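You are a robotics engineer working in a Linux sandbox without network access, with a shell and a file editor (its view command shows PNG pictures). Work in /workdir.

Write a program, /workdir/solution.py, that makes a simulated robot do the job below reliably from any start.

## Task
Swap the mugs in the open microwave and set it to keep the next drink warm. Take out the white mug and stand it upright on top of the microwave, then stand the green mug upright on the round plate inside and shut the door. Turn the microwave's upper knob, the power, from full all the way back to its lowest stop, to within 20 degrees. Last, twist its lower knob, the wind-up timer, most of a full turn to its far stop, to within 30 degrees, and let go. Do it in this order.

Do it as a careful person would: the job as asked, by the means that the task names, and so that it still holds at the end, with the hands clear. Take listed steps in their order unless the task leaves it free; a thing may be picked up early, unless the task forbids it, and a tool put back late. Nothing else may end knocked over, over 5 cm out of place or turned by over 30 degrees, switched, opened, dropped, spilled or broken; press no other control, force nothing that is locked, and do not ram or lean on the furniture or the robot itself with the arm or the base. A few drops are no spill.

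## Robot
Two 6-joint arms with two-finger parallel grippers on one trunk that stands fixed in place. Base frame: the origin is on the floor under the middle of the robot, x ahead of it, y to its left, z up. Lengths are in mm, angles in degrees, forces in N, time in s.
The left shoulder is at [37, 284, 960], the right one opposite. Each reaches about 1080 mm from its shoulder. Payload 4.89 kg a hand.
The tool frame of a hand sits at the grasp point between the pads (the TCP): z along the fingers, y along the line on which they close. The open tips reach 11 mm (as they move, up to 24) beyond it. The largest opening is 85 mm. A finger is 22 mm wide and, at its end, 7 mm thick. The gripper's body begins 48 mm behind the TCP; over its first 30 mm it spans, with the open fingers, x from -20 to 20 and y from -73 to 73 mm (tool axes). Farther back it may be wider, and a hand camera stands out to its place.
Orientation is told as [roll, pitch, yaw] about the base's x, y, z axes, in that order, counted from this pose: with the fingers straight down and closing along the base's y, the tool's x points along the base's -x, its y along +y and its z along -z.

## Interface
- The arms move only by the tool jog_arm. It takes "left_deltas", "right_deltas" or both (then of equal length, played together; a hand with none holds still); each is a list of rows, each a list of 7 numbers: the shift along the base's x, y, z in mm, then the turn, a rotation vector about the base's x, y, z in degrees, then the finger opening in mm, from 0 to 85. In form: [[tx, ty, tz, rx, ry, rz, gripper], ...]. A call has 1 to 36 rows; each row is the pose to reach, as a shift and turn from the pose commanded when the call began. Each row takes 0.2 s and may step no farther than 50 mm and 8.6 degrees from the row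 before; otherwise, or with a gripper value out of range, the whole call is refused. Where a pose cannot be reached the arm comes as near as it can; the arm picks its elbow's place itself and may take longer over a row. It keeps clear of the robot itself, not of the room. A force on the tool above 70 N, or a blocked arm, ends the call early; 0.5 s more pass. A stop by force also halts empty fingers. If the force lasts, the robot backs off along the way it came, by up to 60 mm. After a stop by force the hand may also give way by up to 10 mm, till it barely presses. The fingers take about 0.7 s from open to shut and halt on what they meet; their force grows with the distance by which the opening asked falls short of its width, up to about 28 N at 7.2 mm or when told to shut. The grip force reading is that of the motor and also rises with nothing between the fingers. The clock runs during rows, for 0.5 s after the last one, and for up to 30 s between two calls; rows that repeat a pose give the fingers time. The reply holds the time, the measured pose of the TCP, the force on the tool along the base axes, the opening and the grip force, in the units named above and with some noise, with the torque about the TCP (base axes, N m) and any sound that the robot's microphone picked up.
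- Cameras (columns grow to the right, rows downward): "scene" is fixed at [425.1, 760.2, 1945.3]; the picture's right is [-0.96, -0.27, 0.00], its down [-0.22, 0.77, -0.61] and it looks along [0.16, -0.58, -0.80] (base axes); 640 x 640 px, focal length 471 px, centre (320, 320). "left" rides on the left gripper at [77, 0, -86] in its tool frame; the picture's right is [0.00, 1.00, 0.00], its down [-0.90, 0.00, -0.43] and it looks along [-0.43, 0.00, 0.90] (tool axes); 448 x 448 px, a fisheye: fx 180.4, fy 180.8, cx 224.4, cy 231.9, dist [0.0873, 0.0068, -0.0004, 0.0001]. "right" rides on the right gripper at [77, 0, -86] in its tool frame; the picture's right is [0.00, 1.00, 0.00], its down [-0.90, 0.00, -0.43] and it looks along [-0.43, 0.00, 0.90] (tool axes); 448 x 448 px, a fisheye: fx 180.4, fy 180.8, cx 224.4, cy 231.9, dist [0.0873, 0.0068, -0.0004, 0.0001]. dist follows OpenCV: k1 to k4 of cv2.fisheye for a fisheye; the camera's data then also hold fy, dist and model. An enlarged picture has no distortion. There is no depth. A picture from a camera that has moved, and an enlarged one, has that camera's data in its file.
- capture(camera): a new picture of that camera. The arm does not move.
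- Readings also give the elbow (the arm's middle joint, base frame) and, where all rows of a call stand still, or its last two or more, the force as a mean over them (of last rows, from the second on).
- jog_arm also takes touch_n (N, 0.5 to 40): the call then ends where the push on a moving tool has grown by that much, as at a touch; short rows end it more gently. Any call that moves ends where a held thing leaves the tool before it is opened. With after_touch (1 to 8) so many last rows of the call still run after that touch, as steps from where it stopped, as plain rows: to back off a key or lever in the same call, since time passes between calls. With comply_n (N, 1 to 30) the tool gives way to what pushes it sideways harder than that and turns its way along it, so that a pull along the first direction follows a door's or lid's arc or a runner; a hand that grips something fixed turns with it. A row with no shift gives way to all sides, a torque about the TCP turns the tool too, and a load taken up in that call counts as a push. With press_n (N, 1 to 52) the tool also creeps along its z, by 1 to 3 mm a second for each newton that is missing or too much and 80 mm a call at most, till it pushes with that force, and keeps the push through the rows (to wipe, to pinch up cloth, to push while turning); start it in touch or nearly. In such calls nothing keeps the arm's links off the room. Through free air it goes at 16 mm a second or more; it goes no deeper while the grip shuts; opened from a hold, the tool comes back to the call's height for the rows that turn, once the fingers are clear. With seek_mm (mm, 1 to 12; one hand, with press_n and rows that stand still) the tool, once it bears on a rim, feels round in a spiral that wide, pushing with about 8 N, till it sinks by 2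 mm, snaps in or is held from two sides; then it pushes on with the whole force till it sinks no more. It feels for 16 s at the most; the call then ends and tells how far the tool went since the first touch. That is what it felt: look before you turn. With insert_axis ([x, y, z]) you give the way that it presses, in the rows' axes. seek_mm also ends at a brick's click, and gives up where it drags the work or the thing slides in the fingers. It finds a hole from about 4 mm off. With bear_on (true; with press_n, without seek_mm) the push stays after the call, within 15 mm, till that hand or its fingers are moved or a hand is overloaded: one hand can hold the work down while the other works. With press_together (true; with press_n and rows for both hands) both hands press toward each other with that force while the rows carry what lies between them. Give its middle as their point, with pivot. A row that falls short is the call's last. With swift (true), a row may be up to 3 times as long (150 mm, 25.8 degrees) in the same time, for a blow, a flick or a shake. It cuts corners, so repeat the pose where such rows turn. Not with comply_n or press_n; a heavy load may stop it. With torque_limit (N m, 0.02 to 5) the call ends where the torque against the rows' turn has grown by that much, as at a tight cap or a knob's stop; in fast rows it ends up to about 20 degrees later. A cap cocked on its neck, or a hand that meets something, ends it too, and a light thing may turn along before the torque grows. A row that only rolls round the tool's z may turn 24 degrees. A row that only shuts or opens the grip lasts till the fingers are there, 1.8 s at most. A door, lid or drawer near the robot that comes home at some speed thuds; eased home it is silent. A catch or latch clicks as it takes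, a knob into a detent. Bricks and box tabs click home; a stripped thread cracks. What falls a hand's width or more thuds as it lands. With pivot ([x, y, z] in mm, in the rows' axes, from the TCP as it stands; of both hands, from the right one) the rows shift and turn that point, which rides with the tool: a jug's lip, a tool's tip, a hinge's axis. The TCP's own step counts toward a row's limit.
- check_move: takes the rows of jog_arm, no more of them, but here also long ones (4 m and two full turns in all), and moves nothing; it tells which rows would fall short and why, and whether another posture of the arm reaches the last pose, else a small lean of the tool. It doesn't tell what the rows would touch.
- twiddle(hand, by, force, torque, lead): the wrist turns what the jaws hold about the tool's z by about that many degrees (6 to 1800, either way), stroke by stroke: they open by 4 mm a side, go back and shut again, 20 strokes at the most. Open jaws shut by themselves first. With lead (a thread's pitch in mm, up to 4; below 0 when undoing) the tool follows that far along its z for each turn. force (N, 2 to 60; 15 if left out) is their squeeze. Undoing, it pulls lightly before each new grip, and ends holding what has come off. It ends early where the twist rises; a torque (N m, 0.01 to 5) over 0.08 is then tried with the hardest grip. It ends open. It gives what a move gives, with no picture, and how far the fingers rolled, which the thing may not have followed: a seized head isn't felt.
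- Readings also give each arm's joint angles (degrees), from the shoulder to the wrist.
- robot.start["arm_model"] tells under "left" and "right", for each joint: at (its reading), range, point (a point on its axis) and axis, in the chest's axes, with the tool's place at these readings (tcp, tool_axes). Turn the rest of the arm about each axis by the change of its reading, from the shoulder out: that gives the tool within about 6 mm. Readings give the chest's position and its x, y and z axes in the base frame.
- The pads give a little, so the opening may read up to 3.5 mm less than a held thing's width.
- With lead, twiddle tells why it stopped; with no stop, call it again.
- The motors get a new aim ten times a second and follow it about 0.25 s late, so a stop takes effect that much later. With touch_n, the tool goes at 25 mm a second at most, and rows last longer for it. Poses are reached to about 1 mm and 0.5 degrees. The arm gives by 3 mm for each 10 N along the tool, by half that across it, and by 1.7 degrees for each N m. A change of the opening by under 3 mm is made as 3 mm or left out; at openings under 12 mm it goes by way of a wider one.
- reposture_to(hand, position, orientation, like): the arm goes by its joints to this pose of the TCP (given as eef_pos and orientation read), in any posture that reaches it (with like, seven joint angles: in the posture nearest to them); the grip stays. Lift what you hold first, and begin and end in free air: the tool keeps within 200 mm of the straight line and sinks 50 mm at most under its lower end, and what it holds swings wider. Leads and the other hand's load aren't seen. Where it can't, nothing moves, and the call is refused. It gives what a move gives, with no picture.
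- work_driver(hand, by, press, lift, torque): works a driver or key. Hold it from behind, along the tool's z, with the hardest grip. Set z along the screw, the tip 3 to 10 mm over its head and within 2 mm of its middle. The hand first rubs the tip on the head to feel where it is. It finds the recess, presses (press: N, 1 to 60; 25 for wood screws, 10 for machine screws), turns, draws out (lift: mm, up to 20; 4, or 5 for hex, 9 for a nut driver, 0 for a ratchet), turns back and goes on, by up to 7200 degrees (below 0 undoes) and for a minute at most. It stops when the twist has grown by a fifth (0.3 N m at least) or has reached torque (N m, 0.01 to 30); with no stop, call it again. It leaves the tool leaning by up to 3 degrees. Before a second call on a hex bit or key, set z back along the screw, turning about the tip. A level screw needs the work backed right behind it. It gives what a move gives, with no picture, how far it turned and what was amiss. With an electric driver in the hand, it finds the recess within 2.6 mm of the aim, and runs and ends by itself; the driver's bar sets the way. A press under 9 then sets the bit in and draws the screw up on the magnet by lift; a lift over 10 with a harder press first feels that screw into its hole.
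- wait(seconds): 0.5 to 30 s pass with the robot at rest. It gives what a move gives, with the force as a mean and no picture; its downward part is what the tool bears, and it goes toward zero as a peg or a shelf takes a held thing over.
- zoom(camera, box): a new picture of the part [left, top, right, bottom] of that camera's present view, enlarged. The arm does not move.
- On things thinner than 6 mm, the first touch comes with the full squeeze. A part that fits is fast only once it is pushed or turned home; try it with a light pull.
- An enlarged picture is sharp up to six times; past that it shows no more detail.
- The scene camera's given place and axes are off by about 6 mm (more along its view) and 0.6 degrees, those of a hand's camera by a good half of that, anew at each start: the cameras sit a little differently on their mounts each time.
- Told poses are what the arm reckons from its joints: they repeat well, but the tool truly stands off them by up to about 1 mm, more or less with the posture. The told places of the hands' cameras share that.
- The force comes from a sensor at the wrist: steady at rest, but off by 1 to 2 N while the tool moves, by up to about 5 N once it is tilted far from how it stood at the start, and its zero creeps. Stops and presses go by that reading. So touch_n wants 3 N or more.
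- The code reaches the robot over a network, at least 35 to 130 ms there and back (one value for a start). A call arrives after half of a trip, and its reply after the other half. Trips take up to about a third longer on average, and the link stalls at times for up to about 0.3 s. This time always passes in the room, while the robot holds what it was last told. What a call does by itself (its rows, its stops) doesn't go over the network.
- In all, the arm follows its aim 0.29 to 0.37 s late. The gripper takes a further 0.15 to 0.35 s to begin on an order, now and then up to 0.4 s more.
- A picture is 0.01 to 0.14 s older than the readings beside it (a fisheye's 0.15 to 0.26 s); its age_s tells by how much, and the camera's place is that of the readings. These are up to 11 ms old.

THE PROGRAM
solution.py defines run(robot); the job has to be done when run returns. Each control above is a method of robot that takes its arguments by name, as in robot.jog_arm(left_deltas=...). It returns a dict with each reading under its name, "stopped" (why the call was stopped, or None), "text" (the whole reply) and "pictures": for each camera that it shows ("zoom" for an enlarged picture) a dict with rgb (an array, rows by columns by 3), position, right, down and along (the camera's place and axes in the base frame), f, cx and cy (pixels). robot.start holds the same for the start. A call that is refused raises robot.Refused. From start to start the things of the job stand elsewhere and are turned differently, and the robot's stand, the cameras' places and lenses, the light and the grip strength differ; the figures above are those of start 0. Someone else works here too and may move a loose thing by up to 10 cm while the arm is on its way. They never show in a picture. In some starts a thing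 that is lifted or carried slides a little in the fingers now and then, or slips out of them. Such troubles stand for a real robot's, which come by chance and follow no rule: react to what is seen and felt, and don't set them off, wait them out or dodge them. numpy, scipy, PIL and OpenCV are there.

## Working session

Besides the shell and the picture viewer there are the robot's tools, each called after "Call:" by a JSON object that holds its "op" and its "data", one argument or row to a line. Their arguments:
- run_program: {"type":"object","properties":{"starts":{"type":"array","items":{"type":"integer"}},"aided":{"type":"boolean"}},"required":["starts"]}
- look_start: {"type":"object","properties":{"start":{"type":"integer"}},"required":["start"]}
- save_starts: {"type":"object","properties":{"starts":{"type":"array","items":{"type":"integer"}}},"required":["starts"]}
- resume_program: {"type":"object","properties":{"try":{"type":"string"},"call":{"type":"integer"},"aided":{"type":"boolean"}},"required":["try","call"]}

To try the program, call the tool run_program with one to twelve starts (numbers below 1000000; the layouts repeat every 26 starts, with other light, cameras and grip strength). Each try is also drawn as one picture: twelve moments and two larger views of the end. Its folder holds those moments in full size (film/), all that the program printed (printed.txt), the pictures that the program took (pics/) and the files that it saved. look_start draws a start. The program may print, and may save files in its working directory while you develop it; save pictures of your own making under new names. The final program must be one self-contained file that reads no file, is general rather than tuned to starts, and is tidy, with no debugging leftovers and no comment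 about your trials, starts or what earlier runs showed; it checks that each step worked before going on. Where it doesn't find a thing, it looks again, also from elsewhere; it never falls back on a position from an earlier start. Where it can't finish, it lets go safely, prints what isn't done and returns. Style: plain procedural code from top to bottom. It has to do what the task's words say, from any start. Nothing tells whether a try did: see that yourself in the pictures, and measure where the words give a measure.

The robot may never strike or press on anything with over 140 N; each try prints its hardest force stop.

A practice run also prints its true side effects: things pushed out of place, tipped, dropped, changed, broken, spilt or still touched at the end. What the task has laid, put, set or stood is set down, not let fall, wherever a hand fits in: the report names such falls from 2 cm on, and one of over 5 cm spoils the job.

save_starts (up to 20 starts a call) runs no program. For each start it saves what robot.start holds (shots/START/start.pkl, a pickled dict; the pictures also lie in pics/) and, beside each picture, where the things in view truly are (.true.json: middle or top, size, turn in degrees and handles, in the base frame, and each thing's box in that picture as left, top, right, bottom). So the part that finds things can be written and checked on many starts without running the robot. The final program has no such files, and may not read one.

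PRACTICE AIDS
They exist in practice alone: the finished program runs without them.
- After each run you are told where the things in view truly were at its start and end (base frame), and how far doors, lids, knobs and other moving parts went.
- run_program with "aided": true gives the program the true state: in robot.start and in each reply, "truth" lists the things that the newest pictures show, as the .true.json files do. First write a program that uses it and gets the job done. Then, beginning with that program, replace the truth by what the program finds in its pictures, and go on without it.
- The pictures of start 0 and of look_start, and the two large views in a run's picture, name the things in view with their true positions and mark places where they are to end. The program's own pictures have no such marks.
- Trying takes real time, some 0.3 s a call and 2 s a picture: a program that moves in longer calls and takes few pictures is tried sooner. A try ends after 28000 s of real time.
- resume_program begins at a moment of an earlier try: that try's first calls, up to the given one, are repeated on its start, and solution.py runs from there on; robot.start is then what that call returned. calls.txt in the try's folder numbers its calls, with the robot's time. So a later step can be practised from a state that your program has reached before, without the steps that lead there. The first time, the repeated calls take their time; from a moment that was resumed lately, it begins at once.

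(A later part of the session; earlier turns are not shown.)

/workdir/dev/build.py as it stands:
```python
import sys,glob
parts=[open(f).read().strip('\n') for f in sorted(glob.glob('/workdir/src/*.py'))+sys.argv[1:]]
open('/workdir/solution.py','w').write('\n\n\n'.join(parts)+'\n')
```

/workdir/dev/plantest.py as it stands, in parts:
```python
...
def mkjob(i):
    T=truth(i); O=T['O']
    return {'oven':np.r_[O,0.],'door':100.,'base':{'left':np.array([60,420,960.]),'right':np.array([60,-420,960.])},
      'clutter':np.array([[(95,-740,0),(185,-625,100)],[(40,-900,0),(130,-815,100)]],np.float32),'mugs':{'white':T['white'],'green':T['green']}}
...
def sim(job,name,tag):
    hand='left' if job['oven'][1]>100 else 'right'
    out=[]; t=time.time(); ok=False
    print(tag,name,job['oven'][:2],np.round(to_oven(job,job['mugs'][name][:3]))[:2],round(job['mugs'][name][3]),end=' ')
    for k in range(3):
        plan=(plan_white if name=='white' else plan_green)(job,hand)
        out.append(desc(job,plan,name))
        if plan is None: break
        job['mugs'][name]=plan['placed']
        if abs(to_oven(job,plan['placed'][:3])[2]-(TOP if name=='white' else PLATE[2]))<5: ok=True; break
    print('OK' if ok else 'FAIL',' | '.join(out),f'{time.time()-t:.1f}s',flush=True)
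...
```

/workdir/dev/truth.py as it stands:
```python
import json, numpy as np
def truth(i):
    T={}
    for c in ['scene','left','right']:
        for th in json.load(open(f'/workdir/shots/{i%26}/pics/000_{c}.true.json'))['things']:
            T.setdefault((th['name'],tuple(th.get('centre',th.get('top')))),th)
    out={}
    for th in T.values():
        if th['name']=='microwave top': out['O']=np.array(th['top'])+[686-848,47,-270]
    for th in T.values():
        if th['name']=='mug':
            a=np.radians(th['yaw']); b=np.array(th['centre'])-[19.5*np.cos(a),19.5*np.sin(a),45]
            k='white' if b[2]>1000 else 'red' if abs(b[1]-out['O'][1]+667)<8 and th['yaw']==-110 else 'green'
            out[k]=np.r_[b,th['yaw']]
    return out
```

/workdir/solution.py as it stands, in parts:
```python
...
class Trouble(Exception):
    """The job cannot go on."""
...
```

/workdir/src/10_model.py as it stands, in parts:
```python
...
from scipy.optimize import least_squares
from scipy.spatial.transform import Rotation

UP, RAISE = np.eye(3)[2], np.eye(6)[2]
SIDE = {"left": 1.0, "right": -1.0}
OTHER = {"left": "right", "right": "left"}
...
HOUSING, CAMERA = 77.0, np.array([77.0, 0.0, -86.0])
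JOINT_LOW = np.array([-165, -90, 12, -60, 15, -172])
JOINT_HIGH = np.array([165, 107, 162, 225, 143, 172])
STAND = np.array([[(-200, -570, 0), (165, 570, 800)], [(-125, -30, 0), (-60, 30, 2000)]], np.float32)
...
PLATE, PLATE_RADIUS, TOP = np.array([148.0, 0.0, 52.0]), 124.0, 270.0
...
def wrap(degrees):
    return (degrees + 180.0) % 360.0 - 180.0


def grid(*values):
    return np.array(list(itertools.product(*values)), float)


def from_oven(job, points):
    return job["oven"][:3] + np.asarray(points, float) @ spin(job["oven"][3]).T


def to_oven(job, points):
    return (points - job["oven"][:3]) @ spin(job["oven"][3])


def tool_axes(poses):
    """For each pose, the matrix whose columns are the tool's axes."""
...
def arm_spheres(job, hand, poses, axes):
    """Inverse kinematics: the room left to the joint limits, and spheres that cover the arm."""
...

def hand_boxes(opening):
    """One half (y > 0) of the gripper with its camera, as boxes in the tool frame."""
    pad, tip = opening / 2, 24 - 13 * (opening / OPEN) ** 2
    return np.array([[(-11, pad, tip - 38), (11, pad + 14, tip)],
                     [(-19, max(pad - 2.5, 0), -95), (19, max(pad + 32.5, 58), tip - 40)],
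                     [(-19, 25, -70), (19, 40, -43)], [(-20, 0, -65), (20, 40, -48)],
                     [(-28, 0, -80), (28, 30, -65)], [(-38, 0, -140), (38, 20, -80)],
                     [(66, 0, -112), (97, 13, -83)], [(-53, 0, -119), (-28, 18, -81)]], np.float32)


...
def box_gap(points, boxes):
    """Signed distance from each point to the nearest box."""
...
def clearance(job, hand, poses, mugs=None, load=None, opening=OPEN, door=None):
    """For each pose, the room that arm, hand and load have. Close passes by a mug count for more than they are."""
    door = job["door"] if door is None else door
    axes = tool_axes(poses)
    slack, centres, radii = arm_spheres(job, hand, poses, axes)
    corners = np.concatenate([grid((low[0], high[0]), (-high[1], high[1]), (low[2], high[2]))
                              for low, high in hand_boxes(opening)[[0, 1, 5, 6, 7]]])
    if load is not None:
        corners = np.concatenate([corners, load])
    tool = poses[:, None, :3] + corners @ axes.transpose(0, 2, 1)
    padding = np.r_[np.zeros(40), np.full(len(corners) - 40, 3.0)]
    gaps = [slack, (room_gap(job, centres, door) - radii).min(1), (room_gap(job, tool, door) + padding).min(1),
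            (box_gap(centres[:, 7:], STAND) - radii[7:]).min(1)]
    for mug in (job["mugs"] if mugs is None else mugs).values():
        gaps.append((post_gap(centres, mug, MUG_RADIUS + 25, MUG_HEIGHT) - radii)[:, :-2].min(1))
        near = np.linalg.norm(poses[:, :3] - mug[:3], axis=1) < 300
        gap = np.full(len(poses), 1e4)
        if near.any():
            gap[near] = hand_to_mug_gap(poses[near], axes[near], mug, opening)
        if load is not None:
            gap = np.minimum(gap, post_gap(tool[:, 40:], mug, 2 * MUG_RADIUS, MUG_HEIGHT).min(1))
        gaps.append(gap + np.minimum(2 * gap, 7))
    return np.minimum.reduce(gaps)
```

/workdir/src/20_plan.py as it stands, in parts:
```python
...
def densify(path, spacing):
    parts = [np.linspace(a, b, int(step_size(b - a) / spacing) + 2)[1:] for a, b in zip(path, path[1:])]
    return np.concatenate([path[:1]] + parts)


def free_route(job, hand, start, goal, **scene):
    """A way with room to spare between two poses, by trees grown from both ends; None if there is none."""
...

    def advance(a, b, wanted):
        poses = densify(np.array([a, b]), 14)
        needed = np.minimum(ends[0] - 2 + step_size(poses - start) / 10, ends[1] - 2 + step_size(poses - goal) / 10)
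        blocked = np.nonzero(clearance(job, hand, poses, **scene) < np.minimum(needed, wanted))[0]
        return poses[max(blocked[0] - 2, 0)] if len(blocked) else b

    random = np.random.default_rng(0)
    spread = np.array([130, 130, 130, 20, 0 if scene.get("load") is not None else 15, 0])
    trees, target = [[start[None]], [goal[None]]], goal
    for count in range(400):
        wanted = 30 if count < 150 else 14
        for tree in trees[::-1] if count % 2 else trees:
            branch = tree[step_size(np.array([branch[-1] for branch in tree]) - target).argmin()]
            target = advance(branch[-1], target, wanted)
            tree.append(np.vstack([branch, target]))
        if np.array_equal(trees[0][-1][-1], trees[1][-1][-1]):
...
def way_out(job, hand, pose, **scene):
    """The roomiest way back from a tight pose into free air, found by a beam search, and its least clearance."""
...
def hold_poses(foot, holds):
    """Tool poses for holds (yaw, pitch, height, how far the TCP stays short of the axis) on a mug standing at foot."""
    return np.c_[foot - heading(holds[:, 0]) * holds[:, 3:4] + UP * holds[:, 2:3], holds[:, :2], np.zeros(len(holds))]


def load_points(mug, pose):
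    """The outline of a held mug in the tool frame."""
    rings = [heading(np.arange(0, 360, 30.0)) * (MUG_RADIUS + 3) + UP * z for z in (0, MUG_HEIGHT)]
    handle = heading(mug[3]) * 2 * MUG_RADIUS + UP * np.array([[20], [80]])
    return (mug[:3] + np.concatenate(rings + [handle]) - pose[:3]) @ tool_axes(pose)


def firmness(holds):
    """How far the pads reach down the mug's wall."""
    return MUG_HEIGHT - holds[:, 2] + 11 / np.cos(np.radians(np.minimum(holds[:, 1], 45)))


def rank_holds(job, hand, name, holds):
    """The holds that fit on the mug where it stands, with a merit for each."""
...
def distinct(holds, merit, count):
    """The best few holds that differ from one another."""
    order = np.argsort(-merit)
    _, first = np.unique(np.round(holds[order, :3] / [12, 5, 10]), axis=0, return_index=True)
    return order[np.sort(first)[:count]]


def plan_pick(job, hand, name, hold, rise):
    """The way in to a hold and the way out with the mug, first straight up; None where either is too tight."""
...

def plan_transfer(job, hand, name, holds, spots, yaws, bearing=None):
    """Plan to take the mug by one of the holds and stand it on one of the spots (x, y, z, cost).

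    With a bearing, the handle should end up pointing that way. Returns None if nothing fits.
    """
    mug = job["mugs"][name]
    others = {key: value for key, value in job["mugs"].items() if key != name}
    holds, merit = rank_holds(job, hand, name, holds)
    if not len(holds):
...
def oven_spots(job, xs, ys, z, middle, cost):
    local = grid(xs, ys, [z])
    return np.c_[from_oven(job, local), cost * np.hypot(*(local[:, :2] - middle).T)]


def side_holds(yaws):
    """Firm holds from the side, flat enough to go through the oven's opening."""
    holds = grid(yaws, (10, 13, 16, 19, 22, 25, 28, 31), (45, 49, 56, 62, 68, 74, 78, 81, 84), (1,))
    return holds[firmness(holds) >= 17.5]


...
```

```bash
cd /workdir && cat > dev/x_hook.py <<'EOF'
def plan_green(job, hand):
    around = job["oven"][3] + np.arange(-100, 101, 5.0)
    plate = oven_spots(job, (118, 133, 148), (-25, 0, 25), PLATE[2], PLATE[:2], 0.12)
    holds=side_holds(around); holds=holds[holds[:,2]<50]
    holds=holds[np.abs(np.abs(wrap(job['mugs']['green'][3]-holds[:,0]))-95)<20]
    plan = plan_transfer(job, hand, "green", holds, plate, job["oven"][3] + np.arange(-35, 36, 5.0))
    if plan is not None:
        return plan
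    spots = oven_spots(job, (60,), (-420,), 0, (40, -400), 0.01)
    steep = grid(around[::2], (30, 40, 50, 60, 70), (62, 70, 78, 84), (1,))
    for b in (-85,):
        plan = plan_transfer(job, 'right', "green", steep, spots, around[::2], b+ (0 if abs(wrap(job['mugs']['green'][3]-b))<40 else -15))
        if plan is not None:
            return plan
EOF
cat > /tmp/t.py <<'EOF'
exec(open('/workdir/dev/plantest.py').read().split("if __name__")[0]); exec(open('/workdir/dev/x_hook.py').read())
for i in (0,11):
    job=mkjob(i); job['mugs']['white'][:3]=job['oven'][:3]+[160,-47,270]; sim(job,'green',i)
EOF
OMP_NUM_THREADS=1 python /tmp/t.py; python dev/build.py dev/x_hook.py dev/log.py dev/aided.py
```

```text
0 green [686. 247.] [ 143. -549.] 45 FAIL r hold[-100   70   62    1] h145 c7/13/8 n9/2 ->[  60 -420    0]-115 | r hold[-60  70  62   1] h-55 c8/13/8 n10/2 ->[  60 -420    0]-105 | r hold[-50  70  62   1] h-55 c7/13/8 n9/2 ->[  60 -420    0]-105 1.1s
11 green [ 635. -103.] [ 338. -532.] -81 OK r hold[-40  70  62   1] h-41 c7/6/8 n9/2 ->[  60 -420    0]-81 | r hold[-5 25 45  1] h-76 c5/10/8 n9/4 ->[133   0  52]-86 3.0s
```

```bash
cd /workdir && sed -i 's/(60,), (-420,)/(20,), (-420,)/' dev/x_hook.py && OMP_NUM_THREADS=1 python /tmp/t.py; python dev/build.py dev/x_hook.py dev/log.py dev/aided.py; cat >> solution.py <<'EOF'
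def shut_door(robot, job): raise Trouble('end of test')
EOF
```

```text
0 green [686. 247.] [ 143. -549.] 45 OK r hold[-100   70   62    1] h145 c7/13/8 n9/2 ->[  20 -420    0]-115 | l hold[-20  25  45   1] h-95 c5/13/8 n9/4 ->[133   0  52]-80 2.5s
11 green [ 635. -103.] [ 338. -532.] -81 OK r hold[-40  40  62   1] h-41 c5/13/8 n10/3 ->[  20 -420    0]-81 | r hold[-5 25 45  1] h-76 c5/15/8 n9/4 ->[133   0  52]-86 1.8s
```

Call:
{"op": "run_program", "data": {
  "starts": [0,11],
  "aided": true
}}

```text
start 0: the program ran to its end; ended at 241 s after 133 calls; force stops 0; side effects: none; picture: runs/019_start0/film.png
truly, at the start (base frame, mm): mug middle [821.0, 254.0, 1077.0], turned 36.0 degrees; microwave top top [848.0, 200.0, 1250.0], turned -90.0 degrees; mug middle [843.0, -288.0, 1025.0], turned 45.0 degrees; microwave door middle [482.0, 444.0, 1121.0], turned to 100.0 degrees (shut 0.0, open 100.0); microwave power dial middle [640.0, 26.0, 1174.0], turned to 180.0 degrees (shut 0.0, open 180.0); microwave timer dial middle [640.0, 26.0, 1077.0], turned to 0.0 degrees (shut 0.0, open 300.0)
truly, at the end (base frame, mm): mug middle [791.0, 212.0, 1295.0], turned 36.0 degrees; microwave top top [848.0, 200.0, 1250.0], turned -90.0 degrees; mug middle [821.0, 228.0, 1077.0], turned -87.0 degrees; microwave door middle [482.0, 444.0, 1121.0], turned to 100.0 degrees (shut 0.0, open 100.0); microwave power dial middle [640.0, 26.0, 1174.0], turned to 180.0 degrees (shut 0.0, open 180.0); microwave timer dial middle [640.0, 26.0, 1077.0], turned to 0.0 degrees (shut 0.0, open 300.0); microwave turntable middle [834.0, 247.0, 1028.0], turned to 0.2 degrees (shut 0.0, open 90.0)
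truly, parts that move: microwave door turns from 0 (shut) to 100 (open) degrees: 100 at the start, 100 to 100 on the way, 100 at the end; microwave power dial turns from 0 (shut) to 180 (open) degrees: 180 at the start, 180 to 180 on the way, 180 at the end; microwave timer dial turns from 0 (shut) to 300 (open) degrees: 0 at the start, 0 to 0 on the way, 0 at the end; microwave turntable turns from 0 (shut) to 90 (open) degrees: -0 at the start, -0 to 0.3 on the way, 0.2 at the end; radio volume knob turns from 0 (shut) to 270 (open) degrees: 0 at the start, 0 to 0 on the way, 0 at the end; radio tuning knob turns from 0 (shut) to 270 (open) degrees: 0 at the start, 0 to 0 on the way, 0 at the end
EXC Trouble('end of test') [('run', 874), ('shut_door', 964)]

start 11: the program ran to its end; ended at 216 s after 139 calls; force stops 0; side effects: none; picture: runs/019_start11/film.png
truly, at the start (base frame, mm): mug middle [842.0, -123.0, 1077.0], turned 32.0 degrees; microwave top top [797.0, -150.0, 1250.0], turned -90.0 degrees; mug middle [976.0, -654.0, 1025.0], turned -81.0 degrees; microwave plate top [783.0, -103.0, 1032.0], turned -90.0 degrees; microwave door middle [432.0, 94.0, 1121.0], turned to 100.0 degrees (shut 0.0, open 100.0); microwave power dial middle [590.0, -324.0, 1174.0], turned to 180.0 degrees (shut 0.0, open 180.0); microwave timer dial middle [590.0, -324.0, 1077.0], turned to 0.0 degrees (shut 0.0, open 300.0)
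truly, at the end (base frame, mm): mug middle [811.0, -137.0, 1295.0], turned 36.0 degrees; microwave top top [797.0, -150.0, 1250.0], turned -90.0 degrees; mug middle [770.0, -121.0, 1077.0], turned -86.0 degrees; microwave door middle [432.0, 94.0, 1121.0], turned to 100.0 degrees (shut 0.0, open 100.0); microwave power dial middle [590.0, -324.0, 1174.0], turned to 180.0 degrees (shut 0.0, open 180.0); microwave timer dial middle [590.0, -324.0, 1077.0], turned to 0.0 degrees (shut 0.0, open 300.0); microwave turntable middle [783.0, -103.0, 1028.0], turned to -0.2 degrees (shut 0.0, open 90.0)
truly, parts that move: microwave door turns from 0 (shut) to 100 (open) degrees: 100 at the start, 100 to 100 on the way, 100 at the end; microwave power dial turns from 0 (shut) to 180 (open) degrees: 180 at the start, 180 to 180 on the way, 180 at the end; microwave timer dial turns from 0 (shut) to 300 (open) degrees: 0 at the start, 0 to 0 on the way, 0 at the end; microwave turntable turns from 0 (shut) to 90 (open) degrees: 0 at the start, -0.2 to 0 on the way, -0.2 at the end; radio volume knob turns from 0 (shut) to 270 (open) degrees: 0 at the start, 0 to 0 on the way, 0 at the end; radio tuning knob turns from 0 (shut) to 270 (open) degrees: 0 at the start, 0 to 0 on the way, 0 at the end
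EXC Trouble('end of test') [('run', 874), ('shut_door', 964)]
```

```bash
cd /workdir; for s in 0 11; do echo "=== $s"; cut -c1-170 runs/019_start$s/log.txt | sed -n '/reach green/,$p' | grep -v 'touch\|nudged\|at hold' ; done
```

```text
=== 0
133s right at reach green [-100.   70.   62.    1.] [0. 0. 0.] [ 143.5 -543.4  128. ] F [-1.4, -0.9, -0.2] w 85.2  
    hold mug rel [  0.8   0.  -61.7] handle 145 tilt 0
141s right gripped [ 143.4 -548.    61.9] F [-0.1, -0.9, -0.2] w 78.9  
    lifted mug rel [  0.3  -0.6 -61.7] handle 145 tilt 0
144s right lifted [ 142.9 -549.6   89.7] F [-1.3, -0.9, -5.1] w 78.9  
    carried mug rel [  1.2  -0.1 -62.4] handle 146 tilt 0
163s right carried [  20.  -418.4   93.4] F [0.8, 0.2, -3.1] w 78.9  
    down mug rel [  1.1  -0.1 -62.2] handle 146 tilt 0
177s right left it [-0.3  0.   0. ] [  21.4 -425.2  126.2] F [0.4, 1.0, 1.1] w 85.2  
196s left at reach green [-15.  25.  45.   1.] [0. 0. 0.] [ -42.4 -402.7   60.3] F [0.8, 2.0, 4.0] w 85.2  
    hold mug rel [  0.5   0.2 -44.7] handle -99 tilt 0
203s left gripped [  19.4 -418.8   44.9] F [1.1, 3.0, 4.0] w 77.1  
    lifted mug rel [  1.1   1.2 -44.3] handle -99 tilt 0
209s left lifted [   2.7 -417.7  109.3] F [1.3, 2.0, -1.3] w 77.1  
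    carried mug rel [  1.7   1.  -45.2] handle -102 tilt 1
225s left carried [ 48.9 -17.9 128.2] F [-0.1, 2.0, -3.1] w 76.5  
    down mug rel [  1.6   0.1 -45. ] handle -101 tilt 1
241s left left it [0.3 0.1 0. ] [ 65.2 -18.  115.7] F [0.0, 1.5, 1.4] w 85.2  
EXC Trouble('end of test') [('run', 874), ('shut_door', 964)]
=== 11
136s right at reach green [-40.  40.  62.   1.] [0. 0. 0.] [ 287.5 -490.2   95.8] F [-3.0, -0.8, -2.2] w 85.2  
    hold mug rel [  0.8   0.2 -61.3] handle -41 tilt 0
143s right gripped [ 337.1 -530.7   62.2] F [-4.2, -1.5, -2.4] w 78.8  
    lifted mug rel [  0.9   1.9 -61.9] handle -40 tilt 1
147s right lifted [ 329.7 -524.7   95.9] F [-3.1, -0.5, -7.2] w 78.8  
    carried mug rel [  1.2   1.9 -64.8] handle -45 tilt 1
154s right carried [ -22.8 -415.5  137.8] F [-2.6, -1.3, -7.5] w 78.4  
    down mug rel [  1.    1.6 -64.9] handle -45 tilt 1
170s right left it [1.7 1.5 0. ] [ -42.4 -394.7  110.4] F [-2.7, -1.2, -2.6] w 85.2  
174s right at reach green [-10.  25.  45.   1.] [0. 0. 0.] [ -42.1 -407.1   61.4] F [-3.4, -1.7, -2.7] w 85.2  
    hold mug rel [  1.1   0.2 -45.2] handle -76 tilt 0
181s right gripped [  21.5 -418.2   45.1] F [-5.1, -1.6, -2.8] w 76.5  
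    lifted mug rel [  1.3   1.2 -44.4] handle -75 tilt 0
187s right lifted [  13.8 -417.5  109.4] F [-2.5, -1.1, -8.0] w 76.5  
    carried mug rel [  1.3   2.8 -44.8] handle -76 tilt 0
199s right carried [ 24.1   9.5 134.8] F [-3.0, -1.5, -7.5] w 76.5  
    down mug rel [  1.7   2.  -44.8] handle -76 tilt 0
216s right left it [0.4 1.5 0. ] [ 70.   11.4 111.6] F [-3.3, -1.8, -3.0] w 85.2  
EXC Trouble('end of test') [('run', 874), ('shut_door', 964)]
```

```bash
cd /workdir && python - <<'EOF'
p='src/10_model.py'; s=open(p).read()
s=s.replace("JOINT_HIGH = np.array([165, 107, 162, 225, 143, 172])","JOINT_HIGH = np.array([165, 107, 163, 225, 143, 172])")
s=s.replace('''def hand_boxes(opening):''','''def park_pose(job, hand):
    return np.r_[job["base"][hand] + [290, 130 * SIDE[hand], 490], 25 * SIDE[hand], 70, 0]


def robot_gap(job, hand, centres, radii):
    """Distance from an arm's spheres to the stand and to the other arm where that is parked."""
    parked = park_pose(job, OTHER[hand])[None]
    _, others, sizes = arm_spheres(job, OTHER[hand], parked, tool_axes(parked))
    others = np.vstack([others[0], job["base"][OTHER[hand]], parked[0, :3] - 50 * tool_axes(parked)[0, :, 2]])
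    apart = cdist(centres[:, 7:].reshape(-1, 3), others) - np.r_[sizes, HOUSING, 100] - 10
    return (np.minimum(apart.min(1).reshape(len(centres), -1), box_gap(centres[:, 7:], STAND)) - radii[7:]).min(1)


def hand_boxes(opening):''')
s=s.replace('''            (box_gap(centres[:, 7:], STAND) - radii[7:]).min(1)]''','''            robot_gap(job, hand, centres, radii)]''')
s=s.replace("from scipy.spatial.transform import Rotation","from scipy.spatial.distance import cdist\nfrom scipy.spatial.transform import Rotation")
open(p,'w').write(s)

p='src/20_plan.py'; s=open(p).read()
s=s.replace('''    spread = np.array([130, 130, 130, 20, 0 if scene.get("load") is not None else 15, 0])''','''    spread = np.array([130, 130, 130, 20, 15, 0] if scene.get("load") is None else [110, 110, 25, 20, 0, 0])''')
i=s.index('def plan_transfer')
s=s[:i]+'''def plan_transfer(job, hand, name, holds, spots, yaws, worth=None):
    """Plan to take the mug by one of the holds and stand it on one of the spots (x, y, z, cost); None if nothing fits.

    worth, if given, rates each spot for each bearing of the handle.
    """
    mug = job["mugs"][name]
    others = {key: value for key, value in job["mugs"].items() if key != name}
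    holds, merit = rank_holds(job, hand, name, holds)
    if not len(holds):
        return None
    index, yaw = np.repeat(np.arange(len(spots)), len(yaws)), np.tile(yaws, len(spots))
    kinds, kind = np.unique(holds[:, 1:], axis=0, return_inverse=True)
    fits = []
    for rest in kinds:
        poses = hold_poses(spots[index, :3], np.c_[yaw, np.tile(rest, (len(yaw), 1))])
        room = clearance(job, hand, poses + 3 * RAISE, mugs=others)
        fits.append(np.where(room > 3, 8 * np.log(np.clip(room, 1, 20)) - spots[index, 3], -np.inf))
    ends = np.array(fits)[kind.ravel()] - 0.01 * np.abs(yaw - holds[:, :1])
    if worth is not None:
        ends += worth[index, np.round(mug[3] + yaw - holds[:, :1]).astype(int) % 360]
    merit = merit + ends.max(1)
    rise = spots[0, 2] + 10 - mug[2] if to_oven(job, mug[:3])[2] < 10 else 1.5
    for i in distinct(holds, merit, 8):
        plan = plan_pick(job, hand, name, holds[i], rise) if np.isfinite(merit[i]) else None
        if plan is None:
            continue
        j = ends[i].argmax()
        placed = np.r_[spots[index[j], :3], mug[3] + yaw[j] - holds[i, 0]]
        pose = hold_poses(placed[:3], np.r_[yaw[j], holds[i, 1:]][None])[0]
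        lower, room = way_out(job, hand, pose + 5 * RAISE, mugs=others, load=plan["load"])
        if room < 2 or way_out(job, hand, pose, mugs={**others, name: placed})[1] < 2:
            continue
        carry = free_route(job, hand, plan["lift"][-1], lower[-1], mugs=others, load=plan["load"])
        if carry is not None:
            return {**plan, "carry": carry, "lower": lower[::-1], "placed": placed}
    return None


def plan_shift(job, hand, name, holds, spots, worth):
    """Plan to move and turn a mug in the oven to one of the spots on the plate, just clear of it."""
    mug = job["mugs"][name]
    holds, merit = rank_holds(job, hand, name, holds)
    index, turn = grid(np.arange(len(spots)), np.arange(-72, 73, 8)).astype(int).T
    gain = worth[index, np.round(mug[3] + turn).astype(int) % 360] - spots[index, 3] - 0.02 * np.abs(turn)
    wanted = np.argsort(-gain)[:60]
    index, turn, gain = index[wanted], turn[wanted], gain[wanted]
    options = []
    for i in distinct(holds, merit, 24):
        pose = hold_poses(mug[:3], holds[i:i + 1])[0]
        ends = hold_poses(spots[index, :3], holds[i] + turn[:, None] * [1, 0, 0, 0])
        paths = np.linspace(pose, ends, 6, axis=1) + 5 * RAISE
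        room = clearance(job, hand, paths.reshape(-1, 6), mugs={}, load=load_points(mug, pose)).reshape(-1, 6).min(1)
        merits = np.where(room > 2, merit[i] + gain + 8 * np.log(np.clip(room, 1, 8)), -np.inf)
        options.append((merits.max(), i, merits.argmax(), paths[merits.argmax()]))
    for best, i, j, path in sorted(options, key=lambda option: -option[0])[:6]:
        placed = np.r_[spots[index[j], :3], mug[3] + turn[j]]
        reach, room = way_out(job, hand, path[0] - 5 * RAISE)
        if np.isfinite(best) and min(room, way_out(job, hand, path[-1] - 5 * RAISE, mugs={name: placed})[1]) > 2:
            return {"hand": hand, "hold": holds[i], "load": load_points(mug, reach[0]), "reach": reach[::-1],
                    "lift": path[:1], "carry": path[:1], "lower": densify(path, 8), "placed": placed}
    return None


def oven_spots(job, xs, ys, z, middle, cost):
    local = grid(xs, ys, [z])
    return np.c_[from_oven(job, local), cost * np.hypot(*(local[:, :2] - middle).T)]


def hook_holds(job, name, span):
    """Holds with one finger through the handle, flat enough to pass the oven's opening."""
    yaws = wrap(job["mugs"][name][3] - job["oven"][3] + np.outer([-1, 1], (86, 90, 94, 98, 102)).ravel())
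    return grid(job["oven"][3] + yaws[np.abs(yaws) <= span], (19, 22, 25, 28), (47, 50), (1,))


def pinch_holds(yaws):
    """Firm holds on the wall alone, flat enough to pass the oven's opening."""
    holds = grid(yaws, (10, 13, 16, 19, 22, 25, 28, 31), (49, 56, 62, 68, 74, 78, 81, 84), (1,))
    return holds[firmness(holds) >= 17.5]


def handiness(job, hand, spots):
    """For each spot and each bearing of the handle, how well a mug there could be hooked by that hand."""
    yaws = job["oven"][3] + np.arange(-60, 61, 4.0)
    index, yaw, pitch = grid(np.arange(len(spots)), yaws, (22, 25)).T
    poses = hold_poses(spots[index.astype(int), :3], np.c_[yaw, pitch, np.tile([48, 1], (len(yaw), 1))])
    room = np.minimum(clearance(job, hand, poses, mugs={}), clearance(job, hand, poses - 70 * np.c_[tool_axes(poses)[:, :, 2], 0 * poses[:, 3:]], mugs={}))
    room = room.reshape(len(spots), len(yaws), 2).max(2)
    amiss = np.abs(np.abs(wrap(np.arange(360)[:, None] - yaws)) - 94)
    return (np.where(room > 5, 8 * np.log(np.clip(room, 1, 14)), -100)[:, None, :] - 0.6 * amiss).max(2)


def plan_white(job, hand, patient):
    """From the oven to its top, hooked by the handle; where that does not fit yet, a shift on the plate first."""
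    yaws = job["oven"][3] + np.arange(-52, 53, 4.0)
    top = oven_spots(job, (70, 95, 125, 160), (-150, -100, -47, 0, 50), TOP, (160, -47), 0.04)
    plan = plan_transfer(job, hand, "white", hook_holds(job, "white", 52), top, yaws[1::3])
    if plan is not None and clearance(job, hand, plan["reach"]).min() >= 4.5:
        return plan
    if not patient:
        plan = plan or plan_transfer(job, hand, "white", pinch_holds(yaws), top, yaws[1::3])
        if plan is not None:
            return plan
    light = grid(yaws, (8, 10, 12, 14, 16, 19, 22, 25, 28), (62, 74, 81, 84, 87, 90, 93), (2, 9, 15))
    front = oven_spots(job, (80, 100), (-25, 0, 25), PLATE[2], (80, 0), 0.05)
    return plan_shift(job, hand, "white", light, front, handiness(job, hand, front)) or plan


def plan_green(job, hand, patient):
    """From the counter onto the plate, hooked by the handle; where that does not fit yet, to a handier place first."""
    around = job["oven"][3] + np.arange(-100, 101, 5.0)
    plate = oven_spots(job, (118, 133, 148), (-25, 0, 25), PLATE[2], PLATE[:2], 0.12)
    plan = plan_transfer(job, hand, "green", hook_holds(job, "green", 100), plate, around[13:28])
    if plan is not None and clearance(job, hand, plan["reach"]).min() >= 4.5:
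        return plan
    if not patient:
        plan = plan or plan_transfer(job, hand, "green", pinch_holds(around), plate, around[13:28])
        if plan is not None:
            return plan
    spots = oven_spots(job, (10, 25), (-380, -420, -460, -500), 0, (25, -400), 0.02)
    spots = spots[box_gap(to_oven(job, spots[:, :3]), job["clutter"]) > 90]
    steep = grid(around[::2], (30, 40, 50, 60, 70), (62, 70, 78, 84), (1,))
    for helper in sorted(SIDE, key=lambda arm: np.linalg.norm(job["base"][arm] - job["mugs"]["green"][:3])):
        if len(spots):
            staging = plan_transfer(job, helper, "green", steep, spots, around[::2], handiness(job, hand, spots))
            if staging is not None:
                return staging
    return plan
'''
open(p,'w').write(s)
p='dev/plantest.py'; s=open(p).read()
s=s.replace("for k in range(3):","for k in range(5):").replace("(job,hand)\n        out.append","(job,hand,k<3)\n        out.append").replace("job['mugs']['white'][:3]=job['oven'][:3]+[160,-47,270]","job['mugs']['white'][:3]=job['oven'][:3]+[90,-47,270]")
open(p,'w').write(s)
EOF
export OMP_NUM_THREADS=1 OPENBLAS_NUM_THREADS=1
(python dev/plantest.py 0 1 2 3 4 5 6 7 8 9 10 11 12 > dev/o1.txt 2>&1 &
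python dev/plantest.py 13 14 15 16 17 18 19 20 21 22 23 24 25 > dev/o2.txt 2>&1; wait); cat dev/o1.txt dev/o2.txt | tr -s ' '
```

```text
0 white [686. 247.] [119. -4.] 36 OK l hold[16 25 62 2] h20 c10/8/8 n9/1 ->[80 0 52]60 | l hold[16 25 62 2] h44 c10/8/8 n8/1 ->[80 0 52]84 | l hold[16 28 62 9] h68 c11/8/8 n8/1 ->[80 0 52]108 | l hold[14 22 47 1] h94 c8/8/8 n9/3 ->[ 70 -47 270]106 4.4s
0 green [686. 247.] [ 143. -549.] 45 OK r hold[-100 70 62 1] h145 c7/13/8 n9/2 ->[ 25 -420 0]85 | l hold[-9 22 47 1] h94 c8/17/5 n9/3 ->[133 0 52]109 2.1s
1 white [686. 447.] [174. 50.] 5 Traceback (most recent call last):
 File "/workdir/dev/plantest.py", line 26, in <module>
 job=mkjob(i); sim(job,'white',i); job['mugs']['white'][:3]=job['oven'][:3]+[90,-47,270]; sim(job,'green',i)
 ~~~^^^^^^^^^^^^^^^
 File "/workdir/dev/plantest.py", line 18, in sim
 plan=(plan_white if name=='white' else plan_green)(job,hand,k<3)
 File "<string>", line 229, in plan_white
 File "<string>", line 141, in plan_transfer
 File "<string>", line 92, in rank_holds
 File "<string>", line 74, in hold_poses
IndexError: too many indices for array: array is 1-dimensional, but 2 were indexed
13 white [686. 247.] [171. -32.] 171 Traceback (most recent call last):
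 File "/workdir/dev/plantest.py", line 26, in <module>
 job=mkjob(i); sim(job,'white',i); job['mugs']['white'][:3]=job['oven'][:3]+[90,-47,270]; sim(job,'green',i)
 ~~~^^^^^^^^^^^^^^^
 File "/workdir/dev/plantest.py", line 18, in sim
 plan=(plan_white if name=='white' else plan_green)(job,hand,k<3)
 File "<string>", line 229, in plan_white
 File "<string>", line 141, in plan_transfer
 File "<string>", line 92, in rank_holds
 File "<string>", line 74, in hold_poses
IndexError: too many indices for array: array is 1-dimensional, but 2 were indexed
```

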